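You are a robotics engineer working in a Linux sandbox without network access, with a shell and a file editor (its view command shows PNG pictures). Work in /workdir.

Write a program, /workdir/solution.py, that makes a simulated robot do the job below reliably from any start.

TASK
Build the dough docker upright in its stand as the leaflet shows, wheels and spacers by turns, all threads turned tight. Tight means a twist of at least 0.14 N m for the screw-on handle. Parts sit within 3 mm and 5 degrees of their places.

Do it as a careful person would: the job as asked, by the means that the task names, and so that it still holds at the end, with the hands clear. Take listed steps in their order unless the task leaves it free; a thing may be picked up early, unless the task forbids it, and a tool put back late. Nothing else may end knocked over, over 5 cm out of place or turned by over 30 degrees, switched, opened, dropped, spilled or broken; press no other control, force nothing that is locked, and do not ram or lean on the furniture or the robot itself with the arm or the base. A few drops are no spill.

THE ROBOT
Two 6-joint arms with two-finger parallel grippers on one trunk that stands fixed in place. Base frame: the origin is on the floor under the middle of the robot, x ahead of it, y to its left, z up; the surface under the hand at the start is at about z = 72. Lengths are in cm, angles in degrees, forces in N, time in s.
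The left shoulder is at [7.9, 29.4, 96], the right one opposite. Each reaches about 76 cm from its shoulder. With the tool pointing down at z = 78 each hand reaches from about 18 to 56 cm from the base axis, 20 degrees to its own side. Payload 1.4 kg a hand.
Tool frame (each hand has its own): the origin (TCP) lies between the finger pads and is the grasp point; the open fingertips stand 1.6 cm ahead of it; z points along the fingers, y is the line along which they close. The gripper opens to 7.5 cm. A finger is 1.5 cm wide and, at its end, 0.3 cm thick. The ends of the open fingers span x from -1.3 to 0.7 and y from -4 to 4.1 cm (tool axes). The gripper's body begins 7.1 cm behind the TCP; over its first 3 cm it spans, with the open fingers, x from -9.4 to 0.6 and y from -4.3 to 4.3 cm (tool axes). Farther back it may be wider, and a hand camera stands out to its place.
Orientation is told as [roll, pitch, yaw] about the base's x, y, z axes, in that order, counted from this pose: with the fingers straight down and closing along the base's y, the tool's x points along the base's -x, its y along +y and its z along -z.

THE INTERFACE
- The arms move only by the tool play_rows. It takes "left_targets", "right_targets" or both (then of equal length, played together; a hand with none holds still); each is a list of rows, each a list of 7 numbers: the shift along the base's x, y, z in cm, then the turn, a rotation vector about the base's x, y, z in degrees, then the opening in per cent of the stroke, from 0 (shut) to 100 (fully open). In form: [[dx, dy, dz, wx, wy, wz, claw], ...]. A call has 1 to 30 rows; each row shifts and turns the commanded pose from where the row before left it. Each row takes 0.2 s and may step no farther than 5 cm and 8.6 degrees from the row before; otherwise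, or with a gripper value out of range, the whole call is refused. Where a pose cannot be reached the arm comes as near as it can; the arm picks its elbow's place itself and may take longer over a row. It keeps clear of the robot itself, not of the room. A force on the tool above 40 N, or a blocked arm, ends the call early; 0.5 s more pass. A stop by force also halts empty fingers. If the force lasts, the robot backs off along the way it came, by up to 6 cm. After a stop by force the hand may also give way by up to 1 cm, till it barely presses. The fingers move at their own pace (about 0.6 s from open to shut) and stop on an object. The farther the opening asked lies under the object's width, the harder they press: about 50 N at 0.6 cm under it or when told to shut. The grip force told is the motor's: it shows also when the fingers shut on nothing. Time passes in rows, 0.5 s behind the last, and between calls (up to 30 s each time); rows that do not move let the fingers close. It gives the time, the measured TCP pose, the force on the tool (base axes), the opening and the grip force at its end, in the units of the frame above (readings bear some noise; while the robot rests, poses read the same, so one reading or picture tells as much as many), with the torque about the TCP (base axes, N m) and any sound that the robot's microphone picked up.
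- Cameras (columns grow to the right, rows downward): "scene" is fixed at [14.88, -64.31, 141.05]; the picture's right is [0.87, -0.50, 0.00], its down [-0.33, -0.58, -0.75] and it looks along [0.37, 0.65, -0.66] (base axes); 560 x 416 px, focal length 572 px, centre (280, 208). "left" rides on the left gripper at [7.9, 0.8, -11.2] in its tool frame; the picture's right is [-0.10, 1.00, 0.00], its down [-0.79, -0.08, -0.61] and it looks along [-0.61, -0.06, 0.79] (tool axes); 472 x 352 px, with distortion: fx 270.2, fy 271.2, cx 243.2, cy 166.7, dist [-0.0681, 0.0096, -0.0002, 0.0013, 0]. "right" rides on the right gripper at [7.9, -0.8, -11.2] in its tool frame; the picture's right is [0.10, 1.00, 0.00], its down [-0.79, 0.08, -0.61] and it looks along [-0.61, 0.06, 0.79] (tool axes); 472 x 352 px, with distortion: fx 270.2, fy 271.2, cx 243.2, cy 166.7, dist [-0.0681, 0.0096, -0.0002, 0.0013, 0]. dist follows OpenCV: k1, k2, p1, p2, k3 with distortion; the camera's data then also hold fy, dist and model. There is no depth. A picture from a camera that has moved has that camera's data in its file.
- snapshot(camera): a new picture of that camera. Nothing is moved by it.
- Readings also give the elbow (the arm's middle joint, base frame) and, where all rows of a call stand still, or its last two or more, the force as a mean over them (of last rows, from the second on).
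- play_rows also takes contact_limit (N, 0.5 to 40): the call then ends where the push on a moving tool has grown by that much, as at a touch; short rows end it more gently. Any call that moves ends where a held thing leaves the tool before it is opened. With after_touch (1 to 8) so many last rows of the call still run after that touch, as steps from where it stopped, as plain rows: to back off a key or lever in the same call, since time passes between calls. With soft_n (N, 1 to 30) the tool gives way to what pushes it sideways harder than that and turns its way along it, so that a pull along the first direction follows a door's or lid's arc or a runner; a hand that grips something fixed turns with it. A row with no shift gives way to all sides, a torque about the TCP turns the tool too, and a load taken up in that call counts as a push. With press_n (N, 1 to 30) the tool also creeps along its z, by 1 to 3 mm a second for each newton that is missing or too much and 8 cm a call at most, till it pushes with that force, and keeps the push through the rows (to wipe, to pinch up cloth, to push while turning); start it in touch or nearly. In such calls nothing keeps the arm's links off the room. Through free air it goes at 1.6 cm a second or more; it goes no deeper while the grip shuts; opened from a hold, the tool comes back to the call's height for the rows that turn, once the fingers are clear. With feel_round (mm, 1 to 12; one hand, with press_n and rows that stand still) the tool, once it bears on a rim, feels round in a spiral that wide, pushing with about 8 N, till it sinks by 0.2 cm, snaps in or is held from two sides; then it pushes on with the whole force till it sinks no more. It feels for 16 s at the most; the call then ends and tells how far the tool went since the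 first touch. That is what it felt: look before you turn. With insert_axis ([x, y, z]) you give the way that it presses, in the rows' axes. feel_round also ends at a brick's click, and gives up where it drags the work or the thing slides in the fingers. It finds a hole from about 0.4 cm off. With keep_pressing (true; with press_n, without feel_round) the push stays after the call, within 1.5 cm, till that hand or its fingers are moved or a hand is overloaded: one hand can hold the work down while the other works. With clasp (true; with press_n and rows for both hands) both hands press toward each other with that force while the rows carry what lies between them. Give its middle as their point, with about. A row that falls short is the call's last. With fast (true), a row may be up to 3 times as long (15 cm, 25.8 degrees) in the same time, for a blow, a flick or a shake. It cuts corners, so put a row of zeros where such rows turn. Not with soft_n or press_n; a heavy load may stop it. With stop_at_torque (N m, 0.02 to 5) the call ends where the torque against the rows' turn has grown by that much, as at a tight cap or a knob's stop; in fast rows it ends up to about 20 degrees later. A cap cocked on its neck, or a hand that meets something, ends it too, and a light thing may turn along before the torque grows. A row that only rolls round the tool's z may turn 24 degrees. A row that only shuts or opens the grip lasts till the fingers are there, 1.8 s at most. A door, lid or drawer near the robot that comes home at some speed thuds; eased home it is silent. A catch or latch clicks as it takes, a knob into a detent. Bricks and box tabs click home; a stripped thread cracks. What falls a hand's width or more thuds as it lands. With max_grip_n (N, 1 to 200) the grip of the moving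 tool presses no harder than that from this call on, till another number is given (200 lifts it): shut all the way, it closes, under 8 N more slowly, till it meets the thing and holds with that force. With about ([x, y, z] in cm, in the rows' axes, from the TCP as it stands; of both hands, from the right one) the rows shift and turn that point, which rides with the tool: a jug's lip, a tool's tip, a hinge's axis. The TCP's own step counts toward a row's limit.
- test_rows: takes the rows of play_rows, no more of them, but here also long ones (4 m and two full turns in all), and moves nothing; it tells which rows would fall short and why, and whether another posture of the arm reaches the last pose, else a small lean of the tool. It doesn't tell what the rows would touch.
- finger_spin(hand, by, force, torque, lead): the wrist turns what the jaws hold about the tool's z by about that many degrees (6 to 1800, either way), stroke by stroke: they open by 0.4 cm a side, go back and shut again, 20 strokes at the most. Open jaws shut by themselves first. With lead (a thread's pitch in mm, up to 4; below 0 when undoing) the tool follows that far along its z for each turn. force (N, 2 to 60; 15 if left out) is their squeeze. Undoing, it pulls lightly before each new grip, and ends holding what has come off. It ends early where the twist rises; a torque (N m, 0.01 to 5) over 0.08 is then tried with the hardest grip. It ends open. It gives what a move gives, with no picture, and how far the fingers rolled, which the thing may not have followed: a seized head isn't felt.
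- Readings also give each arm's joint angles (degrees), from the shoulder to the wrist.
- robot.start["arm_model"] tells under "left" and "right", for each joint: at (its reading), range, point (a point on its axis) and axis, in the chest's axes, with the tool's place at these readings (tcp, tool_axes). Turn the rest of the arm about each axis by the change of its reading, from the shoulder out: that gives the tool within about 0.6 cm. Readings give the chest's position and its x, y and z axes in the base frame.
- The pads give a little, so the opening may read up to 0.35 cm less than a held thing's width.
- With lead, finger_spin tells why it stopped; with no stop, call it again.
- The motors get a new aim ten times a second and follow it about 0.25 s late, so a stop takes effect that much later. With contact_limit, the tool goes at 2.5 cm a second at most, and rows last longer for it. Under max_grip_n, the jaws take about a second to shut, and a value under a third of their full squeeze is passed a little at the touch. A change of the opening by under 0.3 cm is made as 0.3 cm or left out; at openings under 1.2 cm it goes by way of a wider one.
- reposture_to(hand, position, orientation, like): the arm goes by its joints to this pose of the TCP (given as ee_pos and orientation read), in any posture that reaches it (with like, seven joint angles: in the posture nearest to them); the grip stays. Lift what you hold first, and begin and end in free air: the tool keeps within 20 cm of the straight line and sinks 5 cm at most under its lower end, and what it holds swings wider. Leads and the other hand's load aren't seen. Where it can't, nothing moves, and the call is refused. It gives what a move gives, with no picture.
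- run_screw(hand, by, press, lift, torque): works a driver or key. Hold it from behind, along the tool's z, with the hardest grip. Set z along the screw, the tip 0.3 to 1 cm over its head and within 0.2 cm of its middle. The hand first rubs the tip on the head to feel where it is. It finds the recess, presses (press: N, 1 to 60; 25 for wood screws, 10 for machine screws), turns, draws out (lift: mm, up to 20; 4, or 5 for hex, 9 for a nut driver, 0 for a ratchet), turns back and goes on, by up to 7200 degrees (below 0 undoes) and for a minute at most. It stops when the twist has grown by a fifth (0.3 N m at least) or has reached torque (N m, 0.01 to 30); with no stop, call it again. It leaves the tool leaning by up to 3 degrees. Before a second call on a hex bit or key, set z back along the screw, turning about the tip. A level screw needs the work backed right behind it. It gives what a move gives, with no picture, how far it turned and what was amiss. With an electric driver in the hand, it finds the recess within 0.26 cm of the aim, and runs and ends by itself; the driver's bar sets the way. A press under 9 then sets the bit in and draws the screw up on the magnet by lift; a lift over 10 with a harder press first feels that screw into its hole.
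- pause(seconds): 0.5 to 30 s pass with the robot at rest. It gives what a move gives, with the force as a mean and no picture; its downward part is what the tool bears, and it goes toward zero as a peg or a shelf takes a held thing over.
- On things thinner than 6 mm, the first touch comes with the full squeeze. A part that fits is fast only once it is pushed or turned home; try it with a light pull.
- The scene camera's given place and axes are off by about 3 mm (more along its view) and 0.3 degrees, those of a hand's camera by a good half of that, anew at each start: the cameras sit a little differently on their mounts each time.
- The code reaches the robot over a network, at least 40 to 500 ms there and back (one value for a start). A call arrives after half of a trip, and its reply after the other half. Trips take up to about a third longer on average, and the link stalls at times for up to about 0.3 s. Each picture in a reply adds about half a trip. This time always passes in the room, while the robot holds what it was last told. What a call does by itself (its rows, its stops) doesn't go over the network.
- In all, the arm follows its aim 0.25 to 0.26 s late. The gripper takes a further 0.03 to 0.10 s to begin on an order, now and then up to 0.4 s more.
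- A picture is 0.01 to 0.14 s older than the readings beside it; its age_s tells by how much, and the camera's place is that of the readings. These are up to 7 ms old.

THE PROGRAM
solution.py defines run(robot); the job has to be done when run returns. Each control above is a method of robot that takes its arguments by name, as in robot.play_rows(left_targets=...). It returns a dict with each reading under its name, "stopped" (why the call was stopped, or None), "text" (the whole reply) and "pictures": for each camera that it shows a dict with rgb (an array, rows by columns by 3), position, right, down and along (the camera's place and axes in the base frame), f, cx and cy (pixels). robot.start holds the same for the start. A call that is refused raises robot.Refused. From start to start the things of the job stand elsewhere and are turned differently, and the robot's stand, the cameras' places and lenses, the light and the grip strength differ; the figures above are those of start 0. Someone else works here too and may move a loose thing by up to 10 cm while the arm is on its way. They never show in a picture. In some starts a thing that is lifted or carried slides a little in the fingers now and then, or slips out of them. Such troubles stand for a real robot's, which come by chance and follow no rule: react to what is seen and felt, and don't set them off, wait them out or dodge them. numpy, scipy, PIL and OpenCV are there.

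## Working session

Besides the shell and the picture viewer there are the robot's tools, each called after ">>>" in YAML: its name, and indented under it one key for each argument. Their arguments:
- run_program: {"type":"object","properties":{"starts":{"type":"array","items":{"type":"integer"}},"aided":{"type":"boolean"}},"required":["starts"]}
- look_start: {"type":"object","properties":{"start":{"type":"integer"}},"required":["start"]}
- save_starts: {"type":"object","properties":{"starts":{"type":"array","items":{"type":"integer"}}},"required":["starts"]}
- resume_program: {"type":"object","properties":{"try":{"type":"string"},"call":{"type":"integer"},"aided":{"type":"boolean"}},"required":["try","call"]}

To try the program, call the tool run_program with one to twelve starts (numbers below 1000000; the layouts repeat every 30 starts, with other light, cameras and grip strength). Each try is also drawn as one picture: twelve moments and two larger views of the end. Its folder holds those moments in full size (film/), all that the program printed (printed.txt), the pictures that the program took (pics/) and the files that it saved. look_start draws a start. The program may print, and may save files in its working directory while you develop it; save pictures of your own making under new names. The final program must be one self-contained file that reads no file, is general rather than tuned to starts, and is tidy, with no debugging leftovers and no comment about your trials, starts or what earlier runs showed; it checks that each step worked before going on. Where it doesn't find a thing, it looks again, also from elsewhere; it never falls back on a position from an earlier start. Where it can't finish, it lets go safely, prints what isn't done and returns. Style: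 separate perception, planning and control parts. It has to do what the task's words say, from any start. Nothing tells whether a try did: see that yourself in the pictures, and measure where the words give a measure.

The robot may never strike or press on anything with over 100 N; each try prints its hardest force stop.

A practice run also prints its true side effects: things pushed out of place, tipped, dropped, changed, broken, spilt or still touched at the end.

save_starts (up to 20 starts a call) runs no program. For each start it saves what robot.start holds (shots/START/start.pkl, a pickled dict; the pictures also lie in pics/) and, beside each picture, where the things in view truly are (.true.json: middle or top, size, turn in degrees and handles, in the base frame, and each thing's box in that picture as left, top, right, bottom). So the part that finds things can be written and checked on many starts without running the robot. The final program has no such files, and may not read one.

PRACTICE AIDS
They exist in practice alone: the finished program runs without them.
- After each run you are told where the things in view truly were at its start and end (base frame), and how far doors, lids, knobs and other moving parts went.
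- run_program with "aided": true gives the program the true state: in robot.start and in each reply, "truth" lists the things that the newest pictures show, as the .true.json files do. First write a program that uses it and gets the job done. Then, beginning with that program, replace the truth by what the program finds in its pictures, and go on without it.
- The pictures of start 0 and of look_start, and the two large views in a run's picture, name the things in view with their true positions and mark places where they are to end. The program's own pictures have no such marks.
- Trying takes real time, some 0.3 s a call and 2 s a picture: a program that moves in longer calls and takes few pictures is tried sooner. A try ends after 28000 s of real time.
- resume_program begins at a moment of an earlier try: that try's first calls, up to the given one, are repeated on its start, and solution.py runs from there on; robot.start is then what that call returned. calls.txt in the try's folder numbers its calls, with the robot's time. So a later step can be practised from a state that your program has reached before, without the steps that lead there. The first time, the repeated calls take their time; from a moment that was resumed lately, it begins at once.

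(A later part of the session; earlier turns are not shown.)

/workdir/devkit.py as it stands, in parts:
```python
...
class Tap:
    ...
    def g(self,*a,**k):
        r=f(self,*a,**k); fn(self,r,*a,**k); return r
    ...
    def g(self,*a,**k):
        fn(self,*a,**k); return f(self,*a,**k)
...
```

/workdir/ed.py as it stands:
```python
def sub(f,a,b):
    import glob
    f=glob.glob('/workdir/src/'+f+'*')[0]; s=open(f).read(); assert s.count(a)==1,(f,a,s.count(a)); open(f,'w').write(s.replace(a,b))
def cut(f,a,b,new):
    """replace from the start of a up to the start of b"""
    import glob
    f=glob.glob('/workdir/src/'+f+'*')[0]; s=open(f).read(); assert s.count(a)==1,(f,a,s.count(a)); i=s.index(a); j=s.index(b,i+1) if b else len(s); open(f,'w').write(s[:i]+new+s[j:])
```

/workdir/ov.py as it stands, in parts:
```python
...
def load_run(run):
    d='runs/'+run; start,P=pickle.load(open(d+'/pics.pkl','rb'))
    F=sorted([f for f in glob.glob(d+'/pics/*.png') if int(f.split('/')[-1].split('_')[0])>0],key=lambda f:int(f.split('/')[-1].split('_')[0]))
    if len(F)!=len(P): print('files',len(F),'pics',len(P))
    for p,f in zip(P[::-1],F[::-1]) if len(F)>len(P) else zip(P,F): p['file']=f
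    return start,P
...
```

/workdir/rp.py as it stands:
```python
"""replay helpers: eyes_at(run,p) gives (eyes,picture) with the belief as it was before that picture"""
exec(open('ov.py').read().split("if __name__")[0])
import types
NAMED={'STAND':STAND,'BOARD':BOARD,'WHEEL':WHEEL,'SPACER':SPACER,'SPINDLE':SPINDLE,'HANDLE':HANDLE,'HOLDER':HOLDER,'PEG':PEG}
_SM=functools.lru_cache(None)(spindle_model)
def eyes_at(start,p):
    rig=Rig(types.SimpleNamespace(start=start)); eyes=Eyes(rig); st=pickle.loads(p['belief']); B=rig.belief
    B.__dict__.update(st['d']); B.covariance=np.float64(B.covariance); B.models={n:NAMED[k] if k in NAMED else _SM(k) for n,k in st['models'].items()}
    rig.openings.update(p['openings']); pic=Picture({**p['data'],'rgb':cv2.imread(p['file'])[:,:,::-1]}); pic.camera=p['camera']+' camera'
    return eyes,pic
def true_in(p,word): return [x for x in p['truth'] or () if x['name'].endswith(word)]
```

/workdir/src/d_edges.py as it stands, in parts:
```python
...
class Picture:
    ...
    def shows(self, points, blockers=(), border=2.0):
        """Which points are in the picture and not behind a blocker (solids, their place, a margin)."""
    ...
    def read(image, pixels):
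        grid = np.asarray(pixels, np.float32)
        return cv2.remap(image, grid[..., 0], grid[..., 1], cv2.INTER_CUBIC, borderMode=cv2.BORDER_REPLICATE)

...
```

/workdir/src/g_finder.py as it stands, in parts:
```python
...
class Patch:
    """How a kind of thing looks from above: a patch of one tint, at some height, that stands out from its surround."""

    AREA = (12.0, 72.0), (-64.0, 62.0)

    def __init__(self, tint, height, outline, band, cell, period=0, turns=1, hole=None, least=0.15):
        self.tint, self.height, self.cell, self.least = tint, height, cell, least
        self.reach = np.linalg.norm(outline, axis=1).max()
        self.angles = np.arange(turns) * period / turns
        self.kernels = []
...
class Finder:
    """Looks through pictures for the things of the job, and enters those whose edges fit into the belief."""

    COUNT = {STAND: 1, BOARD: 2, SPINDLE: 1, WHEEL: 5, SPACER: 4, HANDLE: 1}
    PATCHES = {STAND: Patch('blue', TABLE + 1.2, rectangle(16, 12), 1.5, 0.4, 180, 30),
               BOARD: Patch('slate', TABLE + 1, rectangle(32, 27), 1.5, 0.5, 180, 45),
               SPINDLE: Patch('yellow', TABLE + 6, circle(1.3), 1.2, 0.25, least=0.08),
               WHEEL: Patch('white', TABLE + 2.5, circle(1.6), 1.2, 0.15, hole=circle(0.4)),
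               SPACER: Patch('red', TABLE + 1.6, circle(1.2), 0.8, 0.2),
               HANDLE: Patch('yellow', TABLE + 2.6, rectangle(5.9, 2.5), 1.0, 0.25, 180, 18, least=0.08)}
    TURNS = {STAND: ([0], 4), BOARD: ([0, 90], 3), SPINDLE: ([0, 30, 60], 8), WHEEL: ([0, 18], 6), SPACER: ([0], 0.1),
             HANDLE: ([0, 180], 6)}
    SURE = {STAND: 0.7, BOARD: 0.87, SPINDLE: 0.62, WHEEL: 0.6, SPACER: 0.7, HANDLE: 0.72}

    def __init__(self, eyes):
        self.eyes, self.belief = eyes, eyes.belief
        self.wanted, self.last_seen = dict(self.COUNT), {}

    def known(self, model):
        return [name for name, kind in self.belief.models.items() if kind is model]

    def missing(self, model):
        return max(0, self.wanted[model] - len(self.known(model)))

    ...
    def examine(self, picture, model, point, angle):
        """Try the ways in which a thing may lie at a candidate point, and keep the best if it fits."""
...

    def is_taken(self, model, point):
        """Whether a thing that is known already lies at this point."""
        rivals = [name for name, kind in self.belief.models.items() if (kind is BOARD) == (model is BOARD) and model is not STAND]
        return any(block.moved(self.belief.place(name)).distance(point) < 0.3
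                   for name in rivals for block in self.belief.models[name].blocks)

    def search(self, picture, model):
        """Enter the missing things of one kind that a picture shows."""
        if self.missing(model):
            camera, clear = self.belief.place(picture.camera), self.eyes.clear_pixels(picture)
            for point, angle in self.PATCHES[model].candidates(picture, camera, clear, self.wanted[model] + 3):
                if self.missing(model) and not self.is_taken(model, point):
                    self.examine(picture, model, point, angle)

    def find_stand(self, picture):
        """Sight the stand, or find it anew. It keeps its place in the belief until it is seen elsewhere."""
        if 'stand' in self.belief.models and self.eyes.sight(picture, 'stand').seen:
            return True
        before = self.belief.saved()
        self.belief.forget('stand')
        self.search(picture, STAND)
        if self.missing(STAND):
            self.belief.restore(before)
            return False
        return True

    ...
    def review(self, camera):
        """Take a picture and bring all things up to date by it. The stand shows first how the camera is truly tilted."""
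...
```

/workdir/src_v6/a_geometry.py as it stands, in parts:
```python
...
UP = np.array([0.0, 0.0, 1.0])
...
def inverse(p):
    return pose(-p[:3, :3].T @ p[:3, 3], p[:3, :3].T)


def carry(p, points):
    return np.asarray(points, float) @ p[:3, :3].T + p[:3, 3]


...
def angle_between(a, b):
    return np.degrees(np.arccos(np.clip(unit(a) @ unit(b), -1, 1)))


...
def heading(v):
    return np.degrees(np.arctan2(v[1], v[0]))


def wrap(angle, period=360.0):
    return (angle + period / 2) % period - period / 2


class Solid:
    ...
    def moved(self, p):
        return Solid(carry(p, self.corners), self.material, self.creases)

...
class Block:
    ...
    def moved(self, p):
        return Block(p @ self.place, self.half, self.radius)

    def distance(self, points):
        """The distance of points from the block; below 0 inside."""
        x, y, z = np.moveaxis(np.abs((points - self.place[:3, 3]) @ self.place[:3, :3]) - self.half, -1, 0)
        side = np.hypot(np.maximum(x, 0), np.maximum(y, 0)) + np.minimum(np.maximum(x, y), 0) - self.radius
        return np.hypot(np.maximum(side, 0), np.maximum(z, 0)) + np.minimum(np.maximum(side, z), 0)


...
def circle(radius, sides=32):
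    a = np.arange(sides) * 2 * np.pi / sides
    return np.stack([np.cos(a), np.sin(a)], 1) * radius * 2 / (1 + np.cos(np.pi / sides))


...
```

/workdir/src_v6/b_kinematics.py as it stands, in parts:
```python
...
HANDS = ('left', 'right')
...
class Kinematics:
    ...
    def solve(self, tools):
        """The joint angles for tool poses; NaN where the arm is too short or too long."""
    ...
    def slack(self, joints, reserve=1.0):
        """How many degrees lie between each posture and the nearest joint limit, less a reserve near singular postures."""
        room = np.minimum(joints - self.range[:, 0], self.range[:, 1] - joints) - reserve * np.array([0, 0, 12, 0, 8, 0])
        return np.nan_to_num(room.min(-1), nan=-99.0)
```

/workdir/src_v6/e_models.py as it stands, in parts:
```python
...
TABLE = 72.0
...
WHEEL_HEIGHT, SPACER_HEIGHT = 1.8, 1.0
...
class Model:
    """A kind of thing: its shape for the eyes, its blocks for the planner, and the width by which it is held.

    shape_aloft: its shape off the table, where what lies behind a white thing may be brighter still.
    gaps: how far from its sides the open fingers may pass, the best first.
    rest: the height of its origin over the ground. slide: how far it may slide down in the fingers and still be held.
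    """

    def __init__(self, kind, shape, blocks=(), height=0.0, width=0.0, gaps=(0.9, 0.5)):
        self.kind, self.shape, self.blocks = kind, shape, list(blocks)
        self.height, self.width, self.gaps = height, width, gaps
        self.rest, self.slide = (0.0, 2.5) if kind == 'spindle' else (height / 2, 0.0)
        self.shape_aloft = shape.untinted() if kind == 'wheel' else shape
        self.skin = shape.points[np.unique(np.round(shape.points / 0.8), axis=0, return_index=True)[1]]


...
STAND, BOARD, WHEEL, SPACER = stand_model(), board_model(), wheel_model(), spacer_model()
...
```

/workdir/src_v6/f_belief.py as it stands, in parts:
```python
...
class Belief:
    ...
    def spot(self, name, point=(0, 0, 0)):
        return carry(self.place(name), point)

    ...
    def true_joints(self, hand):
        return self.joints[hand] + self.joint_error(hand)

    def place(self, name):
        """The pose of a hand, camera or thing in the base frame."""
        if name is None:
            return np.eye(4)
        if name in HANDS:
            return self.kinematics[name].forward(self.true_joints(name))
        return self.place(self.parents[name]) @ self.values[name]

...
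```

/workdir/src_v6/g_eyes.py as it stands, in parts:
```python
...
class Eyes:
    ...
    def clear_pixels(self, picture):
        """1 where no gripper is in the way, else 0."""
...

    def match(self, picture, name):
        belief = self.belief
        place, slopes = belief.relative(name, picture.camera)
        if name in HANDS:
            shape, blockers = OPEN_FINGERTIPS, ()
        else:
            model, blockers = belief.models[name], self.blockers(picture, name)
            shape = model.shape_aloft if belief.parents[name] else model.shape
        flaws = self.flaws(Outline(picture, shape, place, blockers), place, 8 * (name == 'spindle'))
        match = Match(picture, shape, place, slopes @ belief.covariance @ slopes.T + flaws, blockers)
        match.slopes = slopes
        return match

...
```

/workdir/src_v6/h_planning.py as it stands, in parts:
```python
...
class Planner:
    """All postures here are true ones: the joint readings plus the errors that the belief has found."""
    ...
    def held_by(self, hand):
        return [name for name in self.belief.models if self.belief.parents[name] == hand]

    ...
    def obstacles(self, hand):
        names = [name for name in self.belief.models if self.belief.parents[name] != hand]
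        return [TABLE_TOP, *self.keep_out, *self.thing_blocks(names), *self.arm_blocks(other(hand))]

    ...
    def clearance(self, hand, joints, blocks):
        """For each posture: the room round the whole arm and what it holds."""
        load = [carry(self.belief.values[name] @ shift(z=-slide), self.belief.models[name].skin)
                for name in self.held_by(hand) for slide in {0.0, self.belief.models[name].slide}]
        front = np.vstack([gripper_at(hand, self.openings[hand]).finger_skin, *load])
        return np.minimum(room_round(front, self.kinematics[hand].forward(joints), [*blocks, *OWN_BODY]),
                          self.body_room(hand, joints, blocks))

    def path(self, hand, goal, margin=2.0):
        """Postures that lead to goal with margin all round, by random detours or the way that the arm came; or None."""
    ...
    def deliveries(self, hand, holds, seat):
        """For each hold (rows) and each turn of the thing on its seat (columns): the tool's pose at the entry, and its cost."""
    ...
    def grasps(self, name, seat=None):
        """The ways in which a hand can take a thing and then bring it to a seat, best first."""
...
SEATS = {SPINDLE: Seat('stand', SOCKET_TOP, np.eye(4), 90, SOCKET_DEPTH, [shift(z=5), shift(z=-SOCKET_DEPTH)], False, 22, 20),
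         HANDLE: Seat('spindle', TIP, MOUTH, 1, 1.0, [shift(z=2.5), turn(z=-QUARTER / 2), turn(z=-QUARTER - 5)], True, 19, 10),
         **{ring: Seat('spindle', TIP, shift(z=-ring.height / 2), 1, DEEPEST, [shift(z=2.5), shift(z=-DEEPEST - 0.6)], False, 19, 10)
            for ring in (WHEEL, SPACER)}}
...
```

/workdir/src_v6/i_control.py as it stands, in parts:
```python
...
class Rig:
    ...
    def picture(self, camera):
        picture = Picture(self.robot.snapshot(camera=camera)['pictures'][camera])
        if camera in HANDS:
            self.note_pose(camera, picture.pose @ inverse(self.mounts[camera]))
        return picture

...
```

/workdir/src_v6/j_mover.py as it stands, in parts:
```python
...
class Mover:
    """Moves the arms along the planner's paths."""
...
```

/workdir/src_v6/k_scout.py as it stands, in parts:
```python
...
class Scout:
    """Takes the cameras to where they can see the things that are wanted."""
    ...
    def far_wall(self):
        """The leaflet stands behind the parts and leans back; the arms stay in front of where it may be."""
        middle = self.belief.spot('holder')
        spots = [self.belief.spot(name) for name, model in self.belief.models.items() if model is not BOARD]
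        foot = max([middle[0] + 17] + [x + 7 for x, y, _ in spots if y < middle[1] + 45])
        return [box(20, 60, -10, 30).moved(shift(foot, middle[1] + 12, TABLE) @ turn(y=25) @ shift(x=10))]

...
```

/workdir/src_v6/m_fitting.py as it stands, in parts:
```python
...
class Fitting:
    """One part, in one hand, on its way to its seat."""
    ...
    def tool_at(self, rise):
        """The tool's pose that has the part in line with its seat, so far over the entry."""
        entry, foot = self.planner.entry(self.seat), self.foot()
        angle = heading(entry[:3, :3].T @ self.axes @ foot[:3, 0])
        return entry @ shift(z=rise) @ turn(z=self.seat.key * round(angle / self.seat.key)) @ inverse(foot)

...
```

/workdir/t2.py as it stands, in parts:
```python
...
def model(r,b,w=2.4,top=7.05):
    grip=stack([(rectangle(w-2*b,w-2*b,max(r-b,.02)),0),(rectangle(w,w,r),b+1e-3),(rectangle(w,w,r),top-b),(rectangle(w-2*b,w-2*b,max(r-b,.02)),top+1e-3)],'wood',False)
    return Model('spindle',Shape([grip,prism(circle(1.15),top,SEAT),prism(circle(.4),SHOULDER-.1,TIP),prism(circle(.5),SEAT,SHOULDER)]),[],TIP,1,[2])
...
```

```bash
cd /workdir && cat > gl.py <<'E'
exec(open('rp.py').read())
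for run in sorted(sum([glob.glob('runs/'+a) for a in sys.argv[1:]],[])):
    run=run[5:]; start,P=load_run(run); out=[]
    for target in (30,70,200,400):
        p=next((p for p in P if p['n']>=target),None)
        if not p: continue
        eyes,pic=eyes_at(start,p); B=eyes.belief
        t=[x for x in p['truth'] if x['name'].endswith('stand')]
        if t: out.append(str(B.spot('stand')[:2]-t[0]['centre'][:2])+' y%.1f'%wrap(heading(B.place('stand')[:3,0])-t[0]['yaw'],90))
    print(run,*out)
E
python3 gl.py '029_*' '027_*'; head -60 runs/029_start126/log.txt | cut -c1-170
```

```text
027_start104 [0.53 0.38] y0.8 [0.54 0.43] y1.2 [0.55 0.37] y1.2 [0.6  0.33] y1.2
027_start105 [-0.79  0.04] y0.4 [-0.81 -0.04] y0.8 [-0.77 -0.07] y0.7 [-0.7  -0.03] y0.6
027_start111 [-0.47  0.09] y0.8 [-0.45 -0.18] y0.4 [-0.47 -0.22] y0.3 [-0.46 -0.2 ] y0.3
027_start117 [-0.84 -0.62] y-1.3 [-0.75 -0.6 ] y-1.3 [-0.86 -0.64] y-1.4 [-0.9 -0.6] y-1.3
027_start93 [-0.68 -0.45] y-1.1 [-0.63 -0.71] y-1.3 [-0.53 -1.  ] y-1.7 [-0.48 -0.87] y-2.1
027_start96 [-1.24  0.44] y1.2 [-1.33  0.69] y1.7 [-1.31  0.68] y1.6 [-1.24  0.66] y1.6
027_start98 [ 0.11 -0.08] y-0.6 [ 0.22 -0.21] y-0.5 [ 0.21 -0.21] y-0.5 [ 0.19 -0.18] y-0.4
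027_start99 [0.03 0.75] y0.5 [0.02 0.77] y1.1 [0.04 0.84] y0.8 [0.14 0.77] y0.7
029_start123 [-0.44 -0.73] y-1.6 [-0.41 -0.84] y-1.7 [-0.4  -1.05] y-1.9 [-0.34 -0.91] y-1.9
029_start126 [-1.25  0.62] y1.3 [-1.34  0.85] y1.7 [-1.34  0.82] y1.7 [-1.35  0.82] y1.6
029_start128 [ 0.15 -0.06] y-0.6 [ 0.29 -0.21] y-0.5 [ 0.36 -0.2 ] y-0.5 [ 0.26 -0.21] y-0.5
029_start129 [0.03 0.76] y0.5 [0.03 0.75] y1.0 [0.02 0.78] y1.1 [0.08 0.76] y1.1
029_start134 [0.51 0.38] y0.8 [0.49 0.48] y1.2 [0.52 0.43] y1.3 [0.59 0.34] y1.2
029_start135 [-0.79 -0.03] y0.4 [-0.83  0.01] y0.6 [-0.81 -0.04] y0.5 [-0.73  0.02] y0.5
029_start140 [0.73 0.11] y0.5 [0.77 0.16] y0.6 [0.77 0.13] y0.4 [0.77 0.11] y0.4
029_start147 [-0.76 -0.59] y-1.4 [-0.73 -0.54] y-1.1 [-0.78 -0.51] y-1.1 [-0.74 -0.27] y-0.9
   0    0.0 SURVEY
   2    2.3   go straight left [ 27.88   0.68 100.35] miss [ 0.3  -0.38 -0.15] F [-4.3  6.3 -4.2] Tz 0.01 w 7.49
   4    3.8   go straight right [ 30.63 -35.53 102.  ] miss [ 0.    0.01 -0.  ] F [-0.4  0.5 -0.1] Tz 0.01 w 7.49
   5    7.2   go visit left [ 30.04  32.91 100.96] miss [ 0.04 -0.09 -0.04] F [ 3.5 -0.2  1.3] Tz 0.04 w 7.49
   6    8.4   go visit right [ 29.88 -33.   100.85] miss [-0.12 -0.   -0.15] F [ 0.4 -0.9  0.7] Tz 0.07 w 7.49
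   7   11.3   go visit right [ 26.06 -13.82 100.51] miss [0.06 0.18 0.01] F [-2.9 -1.8 -2.7] Tz 0.04 w 7.49
   8   11.3    see right right ok 0.83 len 222 share 1.00 surp 1 [ 0.07  0.03  0.04  0.12  0.07 -0.11]
   8   11.3    find stand [ 32.4 -10.   73.2] 0.83 ok
   8   11.3    find board [30.5 17.  73. ] 0.76 NO
   8   11.3    find wheel [24.45  9.5  74.5 ] 0.74 ok
   8   11.3    find wheel [27.3 18.8 74.5] 0.74 ok
   8   11.3    find wheel [43.8   9.65 74.5 ] 0.75 ok
   8   11.3    find spacer [ 47.  -39.4  73.6] 0.89 ok
   8   11.3    find handle [ 37.5  -28.75  74.6 ] 0.77 ok
   9   19.4   go visit right [ 25.96 -29.01 100.37] miss [-0.04 -0.01 -0.13] F [-1.   0.9 -0.8] Tz 0.01 w 7.49
  10   19.4    see right right ok 0.84 len 222 share 1.00 surp 0 [ 0.    0.    0.01  0.04  0.02 -0.09]
  10   19.4    see right stand ok 0.88 len 676 share 0.98 surp 4 [-0.15  0.78 -0.35  0.44  0.62 -0.16]
  10   19.4    find board [ 35.5 -40.5  73. ] 0.88 ok
  10   19.4    find board [37.5 14.  73. ] 0.94 ok
  10   19.4    find spindle [ 35.   -46.75  78.  ] 0.85 ok
  10   19.4    see right wheel 2 ok 0.77 len 299 share 1.00 surp 0 [ 0.08  0.03  0.01 -0.48  0.14 -0.01]
  10   19.4    find wheel [40.2   8.15 74.5 ] 0.61 ok
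  10   19.4    find spacer [ 24.6 -38.4  73.6] 0.84 ok
  10   19.4    see right handle ok 0.82 len 150 share 1.00 surp 4 [-0.13  0.15 -0.37 -0.14  3.77  1.77]
  11   23.8   go visit right [ 28.02 -34.02 100.6 ] miss [ 0.02 -0.02  0.1 ] F [-2.1  1.9 -1.9] Tz -0.02 w 7.49
  12   23.8    see right right ok 0.90 len 222 share 1.00 surp 0 [ 0.    0.    0.01  0.05  0.01 -0.06]
  12   23.8    see right stand ok 0.82 len 646 share 0.66 surp 7 [-0.29  0.25 -0.01  0.42  0.27  0.43]
  12   23.8    see right board 0 ok 0.95 len 374 share 0.52 surp 3 [-0.01 -0.02  0.25 -0.05  0.11  0.13]
  12   23.8    see right spindle ok 0.89 len 257 share 0.69 surp 0 [ 0.05 -0.04 -0.07 -0.02  0.05  0.48]
  12   23.8    see right spacer 0 ok 0.87 len 83 share 1.00 surp 1 [ 0.11 -0.03  0.06 -0.2  -0.43  0.08]
  12   23.8    find spacer [ 47.2 -47.4  73.6] 0.88 ok
  12   23.8    find spacer [ 58.2 -42.4  73.6] 0.55 NO
  12   23.8    see right handle ok 0.78/0.79 len 160 share 1.00 surp 4 [-0.25  0.31 -0.76 -1.67  6.54  1.95]
  13   27.1   go visit right [ 30.18 -33.08 101.06] miss [ 0.18 -0.08  0.06] F [-3.9 -0.9 -4.1] Tz -0.04 w 7.49
  14   30.0   go visit left [ 25.79  14.05 100.55] miss [-0.21  0.05  0.05] F [-1.7  2.8 -1.9] Tz -0.05 w 7.49
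  15   30.0    see left left ok 0.79 len 228 share 1.00 surp 6 [ 0.38  0.19 -0.17 -0.24  0.09  0.03]
  15   30.0    see left stand ok 0.94 len 214 share 0.39 surp 5 [-4.37 -1.21  1.05 -2.24  4.31  0.51]
  15   30.0    see left board 0 ok 0.95 len 161 share 0.29 surp 1 [-0.05 -0.02 -0.39 -0.53 -0.27  0.08]
  15   30.0    see left board 1 ok 0.92 len 527 share 0.72 surp 5 [0.46 0.11 0.16 0.01 0.36 0.35]
  15   30.0    see left spindle ok 0.82 len 120 share 0.33 surp 0 [ 0.01  0.05  0.02 -0.01 -0.1  -0.67]
  15   30.0    see left wheel 0 ok 0.74/0.74 len 439 share 1.00 surp 0 [-0.16 -0.23  0.25 -0.01 -0.68 -0.23]
  15   30.0    see left wheel 1 ok 0.77 len 478 share 1.00 surp 3 [-0.34 -0.55  0.45 -1.22  0.62  0.01]
  15   30.0    see left wheel 2 ok 0.78 len 322 share 1.00 surp 4 [-0.56 -0.33  0.6  -0.38  0.46  0.02]
  15   30.0    find wheel [35.85 22.25 74.5 ] 0.77 ok
  15   30.0    find wheel [44.4 27.2 74.5] 0.80 ok
  15   30.0    see left spacer 1 ok 0.90 len 68 share 1.00 surp 0 [-0.   -0.22 -0.14 -0.04  0.   -0.01]
  15   30.0    find spacer [ 20.2 -32.   73.6] 0.91 ok
  16   33.7   go visit left [ 25.88  29.18 100.44] miss [-0.12  0.18 -0.06] F [ 2.4 -1.   1.7] Tz 0.05 w 7.49
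  17   33.7    see left left ok 0.89 len 227 share 1.00 surp 1 [ 0.01  0.    0.01  0.05 -0.06 -0.01]
  17   33.7    see left stand ok 0.87 len 298 share 0.43 surp 4 [-0.18 -0.13 -0.41 -0.52  0.03 -0.02]
  17   33.7    see left board 1 ok 0.98 len 441 share 0.61 surp 3 [-0.05 -0.2   0.21 -0.13  0.05  0.11]
  17   33.7    see left wheel 0 ok 0.80 len 468 share 1.00 surp 1 [ 0.03 -0.07 -0.04  0.23 -0.15 -0.07]
  17   33.7    see left wheel 1 ok 0.77 len 468 share 1.00 surp 0 [-0.03 -0.03 -0.02  0.05  0.04  0.16]
  17   33.7    see left wheel 2 ok 0.76 len 270 share 0.85 surp 0 [-0.1   0.12  0.16 -0.3   0.09 -0.13]
  17   33.7    see left wheel 3 ok 0.76 len 383 share 1.00 surp 0 [-0.05 -0.    0.08  0.08  0.03 -0.01]
  17   33.7    see left wheel 4 ok 0.78 len 322 share 1.00 surp 0 [-0.07  0.    0.09  0.02 -0.01 -0.03]
  18   35.6   go visit left [ 28.06  34.02 100.45] miss [ 0.06  0.02 -0.05] F [-0.6 -1.3 -3. ] Tz 0.01 w 7.49
  19   35.6    see left left ok 0.97 len 227 share 1.00 surp 1 [ 0.01 -0.    0.01  0.09 -0.05 -0.1 ]
  19   35.6    see left board 1 ok 0.98 len 404 share 0.55 surp 3 [-0.23 -0.24 -0.02 -0.18  0.12  0.04]
  19   35.6    see left wheel 1 ok 0.78 len 69 share 0.13 surp 0 [-0.05  0.06  0.06  0.1   0.04 -0.01]
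```

```bash
cd /workdir && python3 - <<'E'
from ed import *
sub('g_finder','''"""How a kind of thing looks from above: a patch of one tint, at some height, that stands out from its surround."""''',
 '''"""How a kind of thing looks from above: a patch at some height that stands out by a tint, or else by its roughness."""''')
sub('g_finder','''    TURNS = {STAND''','''    SPIKES = Patch(None, TABLE + 1.7, circle(2.5), 1.5, 0.2, least=0.05)
    TURNS = {STAND''')
cut('g_finder','    def is_taken(self','    def find_stand','''    def is_taken(self, model, point):
        """Whether a thing that is known already lies at or under this point."""
        belief = self.belief
        rivals = [name for name, kind in belief.models.items()
                  if (kind is BOARD) == (model is BOARD) and model is not STAND and belief.parents[name] is None]
        return any(block.moved(belief.place(name)).distance(np.append(point[:2], belief.spot(name)[2] + 0.1)) < 0.3
                   for name in rivals for block in belief.models[name].blocks)

    def search(self, picture, model):
        """Enter the missing things of one kind that a picture shows. On a white ground only its spikes give a wheel away."""
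        if self.missing(model):
            view = picture, self.belief.place(picture.camera), self.eyes.clear_pixels(picture)
            candidates = self.PATCHES[model].candidates(*view, self.wanted[model] + 3)
            if model is WHEEL:
                candidates += [(point + UP * WHEEL_HEIGHT / 2, angle) for point, angle in self.SPIKES.candidates(*view, 5)]
            for point, angle in candidates:
                if self.missing(model) and not self.is_taken(model, point):
                    self.examine(picture, model, point, angle)

''')
E
cat > ro4.py <<'E'
exec(open('rp.py').read())
run=sys.argv[1]; start,P=load_run(run)
for p in P:
    if str(p['n']) not in sys.argv[2:]: continue
    eyes,pic=eyes_at(start,p); F=Finder(eyes); eyes.snap=lambda c:pic; B=eyes.belief
    if p['n']>500: F.wanted.update({WHEEL:1,SPACER:0})
    t=time.time(); seen=F.review(p['camera']); print(p['n'],'%.1fs'%(time.time()-t),[(n,B.spot(n),round(angle_between(UP,B.place(n)[:3,2]))) for n in F.known(WHEEL)])
    if p['n']>500:
        rig=eyes.rig; Pl=Planner(B,rig.openings)
        for n in F.known(WHEEL): print([[(g.hand,round(g.cost,1)) for g in Pl.grasps(n,s)[:1]] for s in (SEATS[WHEEL],None)])
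E
python3 ro4.py 029_start140 15 17 19 24 511 513 515 528 534
```

```text
15 2.0s [('wheel 0', array([50.09, 10.03, 73.81]), 26), ('wheel 1', array([37.95,  9.2 , 73.59]), 20), ('wheel 2', array([39.35, 28.39, 73.9 ]), 0), ('wheel 3', array([49.99, 21.25, 73.9 ]), 0)]
17 2.6s [('wheel 0', array([49.89, 10.23, 73.81]), 26), ('wheel 1', array([37.77,  9.35, 73.57]), 20), ('wheel 2', array([39.12, 28.55, 73.9 ]), 0), ('wheel 3', array([49.76, 21.43, 73.9 ]), 0)]
19 2.6s [('wheel 0', array([49.84, 10.24, 73.8 ]), 25), ('wheel 1', array([37.73,  9.35, 73.55]), 20), ('wheel 2', array([39.05, 28.55, 73.9 ]), 0), ('wheel 3', array([49.7 , 21.45, 73.9 ]), 0)]
24 2.7s [('wheel 0', array([49.8 , 10.26, 73.79]), 26), ('wheel 1', array([37.73,  9.34, 73.53]), 19), ('wheel 2', array([39.04, 28.54, 73.91]), 0), ('wheel 3', array([49.67, 21.43, 73.91]), 0)]Traceback (most recent call last):
  File "/workdir/ro4.py", line 7, in <module>
    t=time.time(); seen=F.review(p['camera']); print(p['n'],'%.1fs'%(time.time()-t),[(n,B.spot(n),round(angle_between(UP,B.place(n)[:3,2]))) for n in F.known(WHEEL)])
                        ~~~~~~~~^^^^^^^^^^^^^
  File "lib", line 1191, in review
  File "lib", line 1139, in search
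  File "lib", line 1105, in examine
StopIteration
```

```bash
cd /workdir && sed -i 's/F.wanted.update({WHEEL:1,SPACER:0})/F.wanted.update({WHEEL:1,SPACER:0,SPINDLE:0}); ex=F.examine; F.examine=lambda p,m,pt,a:print("   ex",m.kind,pt,"%.2f"%ex(p,m,pt,a))/' ro4.py && python3 ro4.py 029_start140 511 513 515 528 534; grep -n "PICK\|SAY\|VIEWS\|NOVISIT" runs/029_start140/log.txt | cut -c1-170 | head -60
```

```text
   ex wheel [46.95 54.95 74.5 ] 0.24
   ex wheel [50.4 51.5 74.5] 0.21
   ex wheel [48.75 53.15 74.5 ] 0.24
   ex wheel [45.15 58.4  74.5 ] 0.20
   ex wheel [62.4 30.2 74.6] 0.41
   ex wheel [ 56.6 -17.   74.6] 0.00
   ex wheel [ 66.6 -26.6  74.6] 0.00
   ex wheel [ 61.8 -20.6  74.6] 0.00
511 3.1s []
   ex wheel [46.8  54.95 74.5 ] 0.30
   ex wheel [48.9 46.7 74.5] 0.26
   ex wheel [53.85 45.05 74.5 ] 0.26
   ex wheel [45.15 58.4  74.5 ] 0.21
   ex wheel [62.2 30.6 74.6] 0.43
   ex wheel [48.4 45.8 74.6] 0.23
   ex wheel [44.4 59.2 74.6] 0.22
   ex wheel [56.6 44.4 74.6] 0.20
   ex wheel [44.6 51.2 74.6] 0.19
513 2.4s []
   ex wheel [50.4 42.5 74.5] 0.21
   ex wheel [54.15 44.   74.5 ] 0.22
   ex wheel [57.3 44.9 74.5] 0.16
   ex wheel [55.5 45.8 74.5] 0.19
   ex wheel [62.6 30.  74.6] 0.54
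   ex wheel [56.  45.4 74.6] 0.19
   ex wheel [50.8 41.  74.6] 0.19
   ex wheel [53.2 38.  74.6] 0.16
   ex wheel [61.4 12.8 74.6] 0.09
528 6.1s []
   ex wheel [47.55 48.8  74.5 ] 0.16
   ex wheel [48.9  51.05 74.5 ] 0.15
   ex wheel [45.75 54.65 74.5 ] 0.15
   ex wheel [46.35 52.1  74.5 ] 0.15
   ex wheel [62.6 30.6 74.6] 0.55
   ex wheel [48.2 51.2 74.6] 0.13
   ex wheel [56.  44.  74.6] 0.17
   ex wheel [56.4 48.  74.6] 0.18
   ex wheel [56.4 50.2 74.6] 0.18
534 3.5s []
64:  20   46.1 VIEWS stand
65:  20   46.1 VIEWS spindle
105:  30   71.2 VIEWS board
108:  30   71.2 VIEWS spindle
109:  30   71.2 PICK spindle right cost 0.54 [ 45.06 -39.89  73.  ] slope 0 tilt 25 
188:  73  129.6 VIEWS wheel
189:  73  129.6 PICK wheel 3 left cost 0.51 [49.63 21.48 73.91] slope 0 tilt 31 
206:  84  145.3 SAY the wheel cannot be brought to its seat as it is held.
232:  91  156.0 VIEWS wheel
233:  91  156.0 PICK wheel 3 left cost 0.69 [38.65 18.15 73.9 ] slope 0 tilt 31 
257: 103  171.9 SAY the wheel cannot be brought to its seat as it is held.
283: 110  181.5 VIEWS wheel
284: 110  181.5 PICK wheel 3 left cost 0.73 [38.86 17.98 73.91] slope 0 tilt 31 
401: 181  266.1 VIEWS spacer
402: 181  266.1 PICK spacer 1 right cost 0.07 [ 58.95 -37.89  73.49] slope 0 tilt 31 
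474: 226  321.6 VIEWS wheel
475: 226  321.6 PICK wheel 2 left cost 0.27 [39.03 28.66 73.9 ] slope 1 tilt 31 
579: 289  394.0 VIEWS spacer
580: 289  394.0 PICK spacer 0 right cost 0.09 [ 37.9  -21.58  73.5 ] slope 0 tilt 31 
644: 325  442.4 VIEWS wheel
645: 325  442.4 PICK wheel 1 left cost 1.18 [37.78  9.33 73.45] slope 20 tilt 38 
708: 362  494.8 VIEWS spacer
709: 362  494.8 PICK spacer 3 right cost 0.20 [ 50.8  -40.39  73.5 ] slope 0 tilt 31 
771: 400  541.1 VIEWS wheel
772: 400  541.1 PICK wheel 0 left cost 0.32 [49.9  10.23 73.71] slope 26 tilt 31 
879: 467  613.0 VIEWS spacer
880: 467  613.0 PICK spacer 2 right cost 0.77 [ 32.67 -32.78  73.53] slope 0 tilt 31 
946: 507  663.6 VIEWS wheel
1072: 560  796.2 SAY no wheel was found.
1073: 560  796.2 VIEWS wheel
1200: 613  928.4 SAY no wheel was found.
1201: 613  928.4 VIEWS wheel
1328: 666 1060.7 SAY no wheel was found.
1329: 666 1060.7 VIEWS wheel
1454: 719 1191.2 SAY no wheel was found.
1455: 719 1191.2 VIEWS wheel
1581: 772 1320.5 SAY no wheel was found.
1582: 772 1320.5 VIEWS wheel
1708: 825 1453.0 SAY no wheel was found.
1709: 825 1453.0 VIEWS wheel
1836: 878 1582.6 SAY no wheel was found.
1837: 878 1582.6 SAY Not done: the wheel could not be fitted. Still to fit: wheel, handle.
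1838: 878 1582.6 SAY END t 1582.6 cpu 422
```

```bash
cd /workdir && sed 's/^run=sys.argv/WHEEL.shape=WHEEL.shape_aloft\nrun=sys.argv/' ro4.py > ro5.py && python3 ro5.py 029_start140 511 513 528 534 | grep -v " 0\.[0-2]"
```

```text
   ex wheel [48.75 53.15 74.5 ] 0.30
   ex wheel [62.4 30.2 74.6] 0.47
511 2.6s []
   ex wheel [46.8  54.95 74.5 ] 0.37
   ex wheel [48.9 46.7 74.5] 0.31
   ex wheel [53.85 45.05 74.5 ] 0.30
   ex wheel [62.2 30.6 74.6] 0.50
   ex wheel [44.6 51.2 74.6] 0.31
513 2.0s []
   ex wheel [50.4 42.5 74.5] 0.33
   ex wheel [62.6 30.  74.6] 0.63
528 2.3s [('wheel 0', array([63.15, 30.32, 73.46]), 25)]
[[('left', np.float64(2.1))], [('left', np.float64(3.1))]]
   ex wheel [62.6 30.6 74.6] 0.63
534 2.4s [('wheel 0', array([63.24, 30.17, 73.39]), 24)]
[[('left', np.float64(2.1))], [('left', np.float64(3.1))]]
```

```bash
cd /workdir && python3 - <<'E'
from ed import *
sub('e_models',"    shape_aloft: its shape off the table, where what lies behind a white thing may be brighter still.\n","    shape_astray: its shape away from the boards, where what lies behind a white thing may be brighter still.\n")
sub('e_models',"self.shape_aloft =","self.shape_astray =")
sub('g_eyes',"            shape = model.shape_aloft if belief.parents[name] else model.shape\n","            shape = model.shape if self.is_on_board(name) else model.shape_astray\n")
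sub('g_eyes',"    def match(self, picture, name):",'''    def is_on_board(self, name):
        belief = self.belief
        spots = [carry(inverse(belief.place(board)), belief.spot(name)) for board, model in belief.models.items() if model is BOARD]
        return belief.parents[name] is None and any(np.all(np.abs(spot[:2]) < BOARD.blocks[0].half[:2] - 1) for spot in spots)

    def match(self, picture, name):''')
sub('g_finder',"WHEEL: 0.6, SPACER: 0.7","WHEEL: 0.57, SPACER: 0.7")
E
python3 ro4.py 029_start140 511 513 528 534 | grep -v " 0\.[0-2]"; sed -n 189,260p runs/029_start140/log.txt | cut -c1-150
```

```text
   ex wheel [48.75 53.15 74.5 ] 0.30
   ex wheel [62.4 30.2 74.6] 0.47
511 2.6s []
   ex wheel [46.8  54.95 74.5 ] 0.37
   ex wheel [48.9 46.7 74.5] 0.31
   ex wheel [53.85 45.05 74.5 ] 0.30
   ex wheel [62.2 30.6 74.6] 0.50
   ex wheel [44.6 51.2 74.6] 0.31
513 1.9s []
   ex wheel [50.4 42.5 74.5] 0.33
   ex wheel [62.6 30.  74.6] 0.63
528 2.2s [('wheel 0', array([63.15, 30.32, 73.46]), 25)]
[[('left', np.float64(2.1))], [('left', np.float64(3.1))]]
   ex wheel [62.6 30.6 74.6] 0.63
534 2.2s [('wheel 0', array([63.24, 30.17, 73.39]), 24)]
[[('left', np.float64(2.1))], [('left', np.float64(3.1))]]
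  73  129.6 PICK wheel 3 left cost 0.51 [49.63 21.48 73.91] slope 0 tilt 31 
  74  134.9   go visit left [48.8  21.45 79.81] miss [-0.09 -0.15 -0.07] F [0.  0.9 1.7] Tz -0.09 w 7.21
  75  134.9    see left stand ok 0.91 len 160 share 0.18 surp 2 [-0.29  0.14  0.03  0.02  0.12 -0.34]
  75  134.9    see left board 1 ok 0.94 len 307 share 0.35 surp 11 [-0.07  0.23  0.03  0.24  0.04  0.25]
  75  134.9    see left wheel 0 ok 0.59/0.58 len 574 share 1.00 surp 0 [ 0.06 -0.17 -0.09  0.64 -0.18  0.32]
  75  134.9    see left wheel 3 ok 0.79 len 735 share 1.00 surp 1 [ 0.05  0.   -0.07  0.02 -0.03  0.09]
  76  138.2   go straight left [48.8 21.7 78.2] miss [-0.13  0.11 -0.16] F [ 0.8 -0.6  0.8] Tz 0.0 w 7.21
  77  139.2   go straight left [48.83 21.63 76.32] miss [-0.1   0.04 -0.04] F [-3.   1.3  2.2] Tz 0.02 w 7.21
  78  139.2    see left wheel 3 ok 0.80 len 757 share 1.00 surp 4 [ 0.07  0.12  0.07  0.   -0.08  0.02]
  79  140.4   go straight left [48.9  21.51 75.13] miss [-0.02 -0.08 -0.03] F [-4.3  1.   2.4] Tz -0.03 w 7.21
  80  141.3   go trim left [48.98 21.46 74.94] miss [ 0.08 -0.05  0.07] F [-2.7  1.4  1.9] Tz -0.04 w 7.21
  81  141.3    see left wheel 3 ok 0.75/0.75 len 743 share 1.00 surp 0 [-0.02 -0.12  0.07 -0.1  -0.21 -0.09]
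  82  143.9   grip left True 5.34
  83  145.3   go straight left [49.25 21.55 80.02] miss [ 0.11 -0.06  0.09] F [ 1.1 -0.5 -3.6] Tz 0.0 w 5.34
  84  145.3    see left wheel 3 ok 0.76 len 687 share 0.92 surp 0 [ 0.12  0.01  0.01 -0.14 -0.18  0.34]
  84  145.3 HELD wheel 3 [ 0.12 -0.01 -0.01  0.15 -0.12 -0.07] [-0.8  -0.4   0.05 -0.39 -0.44 -0.88]
  84  145.3 PRESENT
  84  145.3 SAY the wheel cannot be brought to its seat as it is held.
  84  145.3 LAY_DOWN left wheel 3
  85  148.3   go visit left [38.38 18.12 79.91] miss [-0.01 -0.09 -0.02] F [ 2.5 -1.6 -0.9] Tz 0.07 w 5.34
  86  148.3    see left stand ok 0.75/0.70 len 519 share 0.81 surp 5 [-0.37 -0.11  0.05  0.02  0.3  -0.27]
  86  148.3    see left board 0 ok 0.99 len 110 share 0.19 surp 1 [ 0.03 -0.04 -0.11 -0.06 -0.01 -0.04]
  86  148.3    see left board 1 ok 0.91 len 260 share 0.31 surp 4 [-0.06  0.05 -0.1  -0.09  0.2   0.14]
  86  148.3    see left spindle ok 0.69/0.71 len 131 share 0.28 surp 2 [-0.09  0.02  0.04  0.12 -1.51  0.74]
  86  148.3    see left wheel 0 NO 0.37/0.00 len 48 share 0.11 surp 0 [-0.01  0.    0.02  0.02 -0.01  0.  ]
  86  148.3    see left wheel 1 ok 0.58/0.58 len 631 share 1.00 surp 0 [-0.03 -0.   -0.02  0.73  0.34 -0.02]
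  86  148.3    see left wheel 2 ok 0.82 len 380 share 0.47 surp 6 [ 0.04  0.06 -0.07 -0.24 -0.41  0.34]
  86  148.3    see left wheel 3 ok 0.78 len 688 share 0.92 surp 1 [-0.02  0.01  0.01  0.2  -0.   -0.07]
  86  148.3    see left spacer 1 NO 0.68 len 29 share 0.47 surp 0 [ 0.03  0.04 -0.03  0.02  0.02  0.02]
  86  148.3    see left handle ok 0.65/0.69 len 132 share 0.79 surp 3 [ 0.09 -0.12 -0.35  8.41 -2.73  0.97]
  87  152.0   go straight left [38.46 18.26 75.43] miss [0.07 0.05 0.1 ] F [-0.5 -0.8  1.8] Tz -0.01 w 5.34
  88  153.4   go lower left [38.08 18.37 74.88] miss [ 0.03 -0.04  0.14] F [-2.2  0.4  4. ] Tz 0.04 w 5.34
  90  156.0   go straight left [38.23 18.37 80.04] miss [ 0.12 -0.03  0.14] F [-0.2 -0.2 -1.8] Tz 0.01 w 7.45
  91  156.0    see left left ok 0.90 len 224 share 1.00 surp 3 [-0.05 -0.    0.06 -0.    0.06 -0.05]
  91  156.0    see left stand ok 0.75/0.75 len 534 share 0.66 surp 3 [-0.21 -0.31 -0.05 -0.25  0.29 -0.04]
  91  156.0    see left board 0 ok 0.99 len 111 share 0.19 surp 2 [ 0.03 -0.04 -0.1  -0.05 -0.05 -0.03]
  91  156.0    see left board 1 ok 0.88 len 288 share 0.36 surp 4 [-0.05  0.06 -0.07  0.01  0.17  0.18]
  91  156.0    see left wheel 0 NO 0.44/0.42 len 390 share 1.00 surp 0 [ 0.06 -0.08 -0.01  0.03 -0.01 -0.01]
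  91  156.0    see left wheel 1 ok 0.59/0.59 len 632 share 1.00 surp 0 [-0.05  0.08  0.01  0.32  0.37  0.03]
  91  156.0    see left wheel 2 ok 0.79 len 422 share 0.53 surp 3 [-0.    0.08  0.   -0.09 -0.17  0.16]
  91  156.0    see left wheel 3 ok 0.79 len 748 share 1.00 surp 0 [-0.02  0.02 -0.01  0.06  0.06 -0.19]
  91  156.0    see left spacer 1 NO 0.51 len 32 share 0.50 surp 0 [ 0.09 -0.12 -0.06  0.02  0.02  0.01]
  91  156.0    see left handle ok 0.65/0.70 len 127 share 0.76 surp 3 [-0.22 -0.3  -0.36  7.73 -3.49 -0.8 ]
  91  156.0 VIEWS wheel
  91  156.0 PICK wheel 3 left cost 0.69 [38.65 18.15 73.9 ] slope 0 tilt 31 
  92  160.1   go visit left [37.98 18.32 79.86] miss [ 0.05 -0.07 -0.01] F [ 3.2 -1.3 -0.8] Tz 0.05 w 7.45
  93  160.1    see left left ok 0.91 len 224 share 1.00 surp 3 [-0.04 -0.01  0.06  0.02  0.06 -0.05]
  93  160.1    see left stand ok 0.74/0.74 len 527 share 0.65 surp 2 [-0.31 -0.03 -0.04 -0.1   0.17 -0.44]
  93  160.1    see left board 0 ok 0.99 len 111 share 0.19 surp 2 [ 0.01  0.02 -0.12 -0.09 -0.04 -0.04]
  93  160.1    see left board 1 ok 0.89 len 285 share 0.36 surp 1 [-0.01  0.02 -0.02  0.03  0.07  0.05]
  93  160.1    see left wheel 0 NO 0.43/0.44 len 378 share 1.00 surp 1 [ 0.06 -0.11  0.01  0.04  0.08 -0.04]
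  93  160.1    see left wheel 1 ok 0.58/0.59 len 607 share 1.00 surp 0 [ 0.02 -0.07 -0.03  0.18  0.31 -0.19]
  93  160.1    see left wheel 2 ok 0.79 len 454 share 0.58 surp 1 [ 0.05  0.02 -0.02 -0.01 -0.05 -0.04]
  93  160.1    see left wheel 3 ok 0.78 len 739 share 1.00 surp 0 [-0.02 -0.    0.02 -0.07 -0.04 -0.06]
  93  160.1    see left spacer 1 NO 0.64 len 28 share 0.46 surp 0 [ 0.05 -0.07 -0.03  0.01  0.02  0.  ]
  93  160.1    see left handle ok 0.66/0.70 len 130 share 0.78 surp 3 [-0.04 -0.07 -0.26  8.8  -2.91 -0.08]
  94  164.5   go straight left [37.85 18.26 78.4 ] miss [-0.06 -0.12  0.03] F [-0.6  0.3  2.7] Tz 0.04 w 7.45
  95  165.5   go straight left [37.88 18.39 76.35] miss [-0.04  0.   -0.03] F [-0.3 -0.9  1.7] Tz 0.06 w 7.45
  96  165.5    see left wheel 3 ok 0.77 len 759 share 1.00 surp 1 [ 0.03  0.03 -0.02 -0.01  0.14  0.11]
  97  166.7   go straight left [37.83 18.47 75.15] miss [-0.09  0.08 -0.02] F [-0.7  0.3  2.1] Tz 0.0 w 7.45
  98  167.6   go trim left [37.83 18.49 74.81] miss [-0.11  0.06 -0.06] F [-1.4 -0.8  1.8] Tz 0.0 w 7.45
  99  168.5   go trim left [37.95 18.44 74.84] miss [ 0.01 -0.01 -0.01] F [ 0.8 -0.7  2. ] Tz -0.03 w 7.45
 100  168.5    see left wheel 3 ok 0.77 len 741 share 1.00 surp 2 [-0.05 -0.04  0.01  0.12 -0.07  0.04]
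 101  170.4   grip left True 5.34
 102  171.9   go straight left [38.08 18.58 79.85] miss [0.06 0.03 0.02] F [-0.8 -0.7 -2.4] Tz 0.03 w 5.34
 103  171.9    see left wheel 3 ok 0.73/0.73 len 690 share 0.93 surp 0 [0.05 0.17 0.   0.1  0.07 0.17]
 103  171.9 HELD wheel 3 [ 0.02 -0.01 -0.07  0.14  0.21  0.19] [-0.75 -0.4   0.01 -0.29 -0.42 -1.04]
 103  171.9 PRESENT
 103  171.9 SAY the wheel cannot be brought to its seat as it is held.
 103  171.9 LAY_DOWN left wheel 3
 104  173.7   go visit left [38.62 18.21 80.  ] miss [ 0.29 -0.01  0.17] F [-2.2  0.5  0.9] Tz -0.04 w 5.34
 105  173.7    see left stand ok 0.75/0.73 len 545 share 0.85 surp 2 [-0.36 -0.08 -0.17  0.05  0.03 -0.18]
```

```bash
cd /workdir && cat > pr.py <<'E'
exec(open('rp.py').read())
run=sys.argv[1]; start,P=load_run(run); p=next(p for p in P if p['n']==int(sys.argv[2]))
eyes,pic=eyes_at(start,p); rig=eyes.rig; B=rig.belief; F=Finder(eyes); Pl=Planner(B,rig.openings); M=Mover(rig,Pl); S=Scout(M,F); Pl.keep_out=S.far_wall()
hand,name=next((h,n) for h in HANDS for n in Pl.held_by(h))
f=Fitting(S,hand,name)
print({n:B.spot(n) for n in list(B.models)+list(HANDS)}); print('wall',Pl.keep_out[0].place[:3,3])
tools,costs=Pl.deliveries(hand,inverse(B.values[name])[None],f.seat); print(costs)
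for k in np.argsort(costs[0])[:4]:
    f.axes=tools[0,k,:3,:3]; t=f.tool_at(3.0); g=rig.kinematics[hand].solve(t); print(k,t[:3,3],g,Pl.slack(hand,g))
    for b in Pl.obstacles(hand):
        c=Pl.clearance(hand,g[None],[b])[0]; c0=Pl.clearance(hand,B.true_joints(hand)[None],[b])[0]
        if min(c,c0)<2: print('    ',b.place[:3,3],b.half,b.radius,'goal %.2f start %.2f'%(c,c0))
    t0=time.time(); print('   path',Pl.path(hand,g) is not None,time.time()-t0)
E
python3 pr.py 029_start140 84
```

```text
{'stand': array([48.67, -5.27, 71.9 ]), 'board 0': array([ 43.09, -32.77,  72.03]), 'board 1': array([46.02, 24.37, 72.  ]), 'wheel 0': array([49.85, 10.28, 73.72]), 'spacer 0': array([ 37.89, -21.58,  73.49]), 'spacer 1': array([ 58.93, -37.91,  73.49]), 'handle': array([ 53.22, -33.15,  74.21]), 'wheel 1': array([37.75,  9.34, 73.47]), 'spacer 2': array([ 32.67, -32.83,  73.53]), 'spindle': array([48.67, -5.28, 73.11]), 'holder': array([ 45.05, -39.86,  73.  ]), 'peg': array([ 48.14, -26.6 ,  73.01]), 'wheel 2': array([39.  , 28.58, 73.93]), 'wheel 3': array([49.8 , 21.45, 79.02]), 'spacer 3': array([ 50.84, -40.38,  73.5 ]), 'left': array([49.26, 21.59, 80.06]), 'right': array([ 29.68, -33.03, 101.16])}
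wall [ 79.22 -27.86  76.84]
[[ inf  inf  inf  inf  inf  inf  inf  inf  inf  inf  inf  inf  inf  inf  inf  inf  inf  inf  inf  inf  inf  inf  inf 1.19  inf  inf  inf  inf  inf  inf  inf  inf  inf  inf  inf  inf]]
23 [48.52 -4.82 99.79] [38.95   nan   nan   nan 88.09 -2.59] -99.0
   path False 0.010644197463989258
0 [48.81 -5.78 99.79] [ 43.48    nan    nan    nan 112.4  135.58] -99.0
   path False 0.01019740104675293
2 [49.   -5.77 99.79] [ 42.1     nan    nan    nan 104.59 153.43] -99.0
   path False 0.009963274002075195
1 [48.91 -5.78 99.79] [ 42.84    nan    nan    nan 108.69 144.76] -99.0
   path False 0.009825468063354492
```

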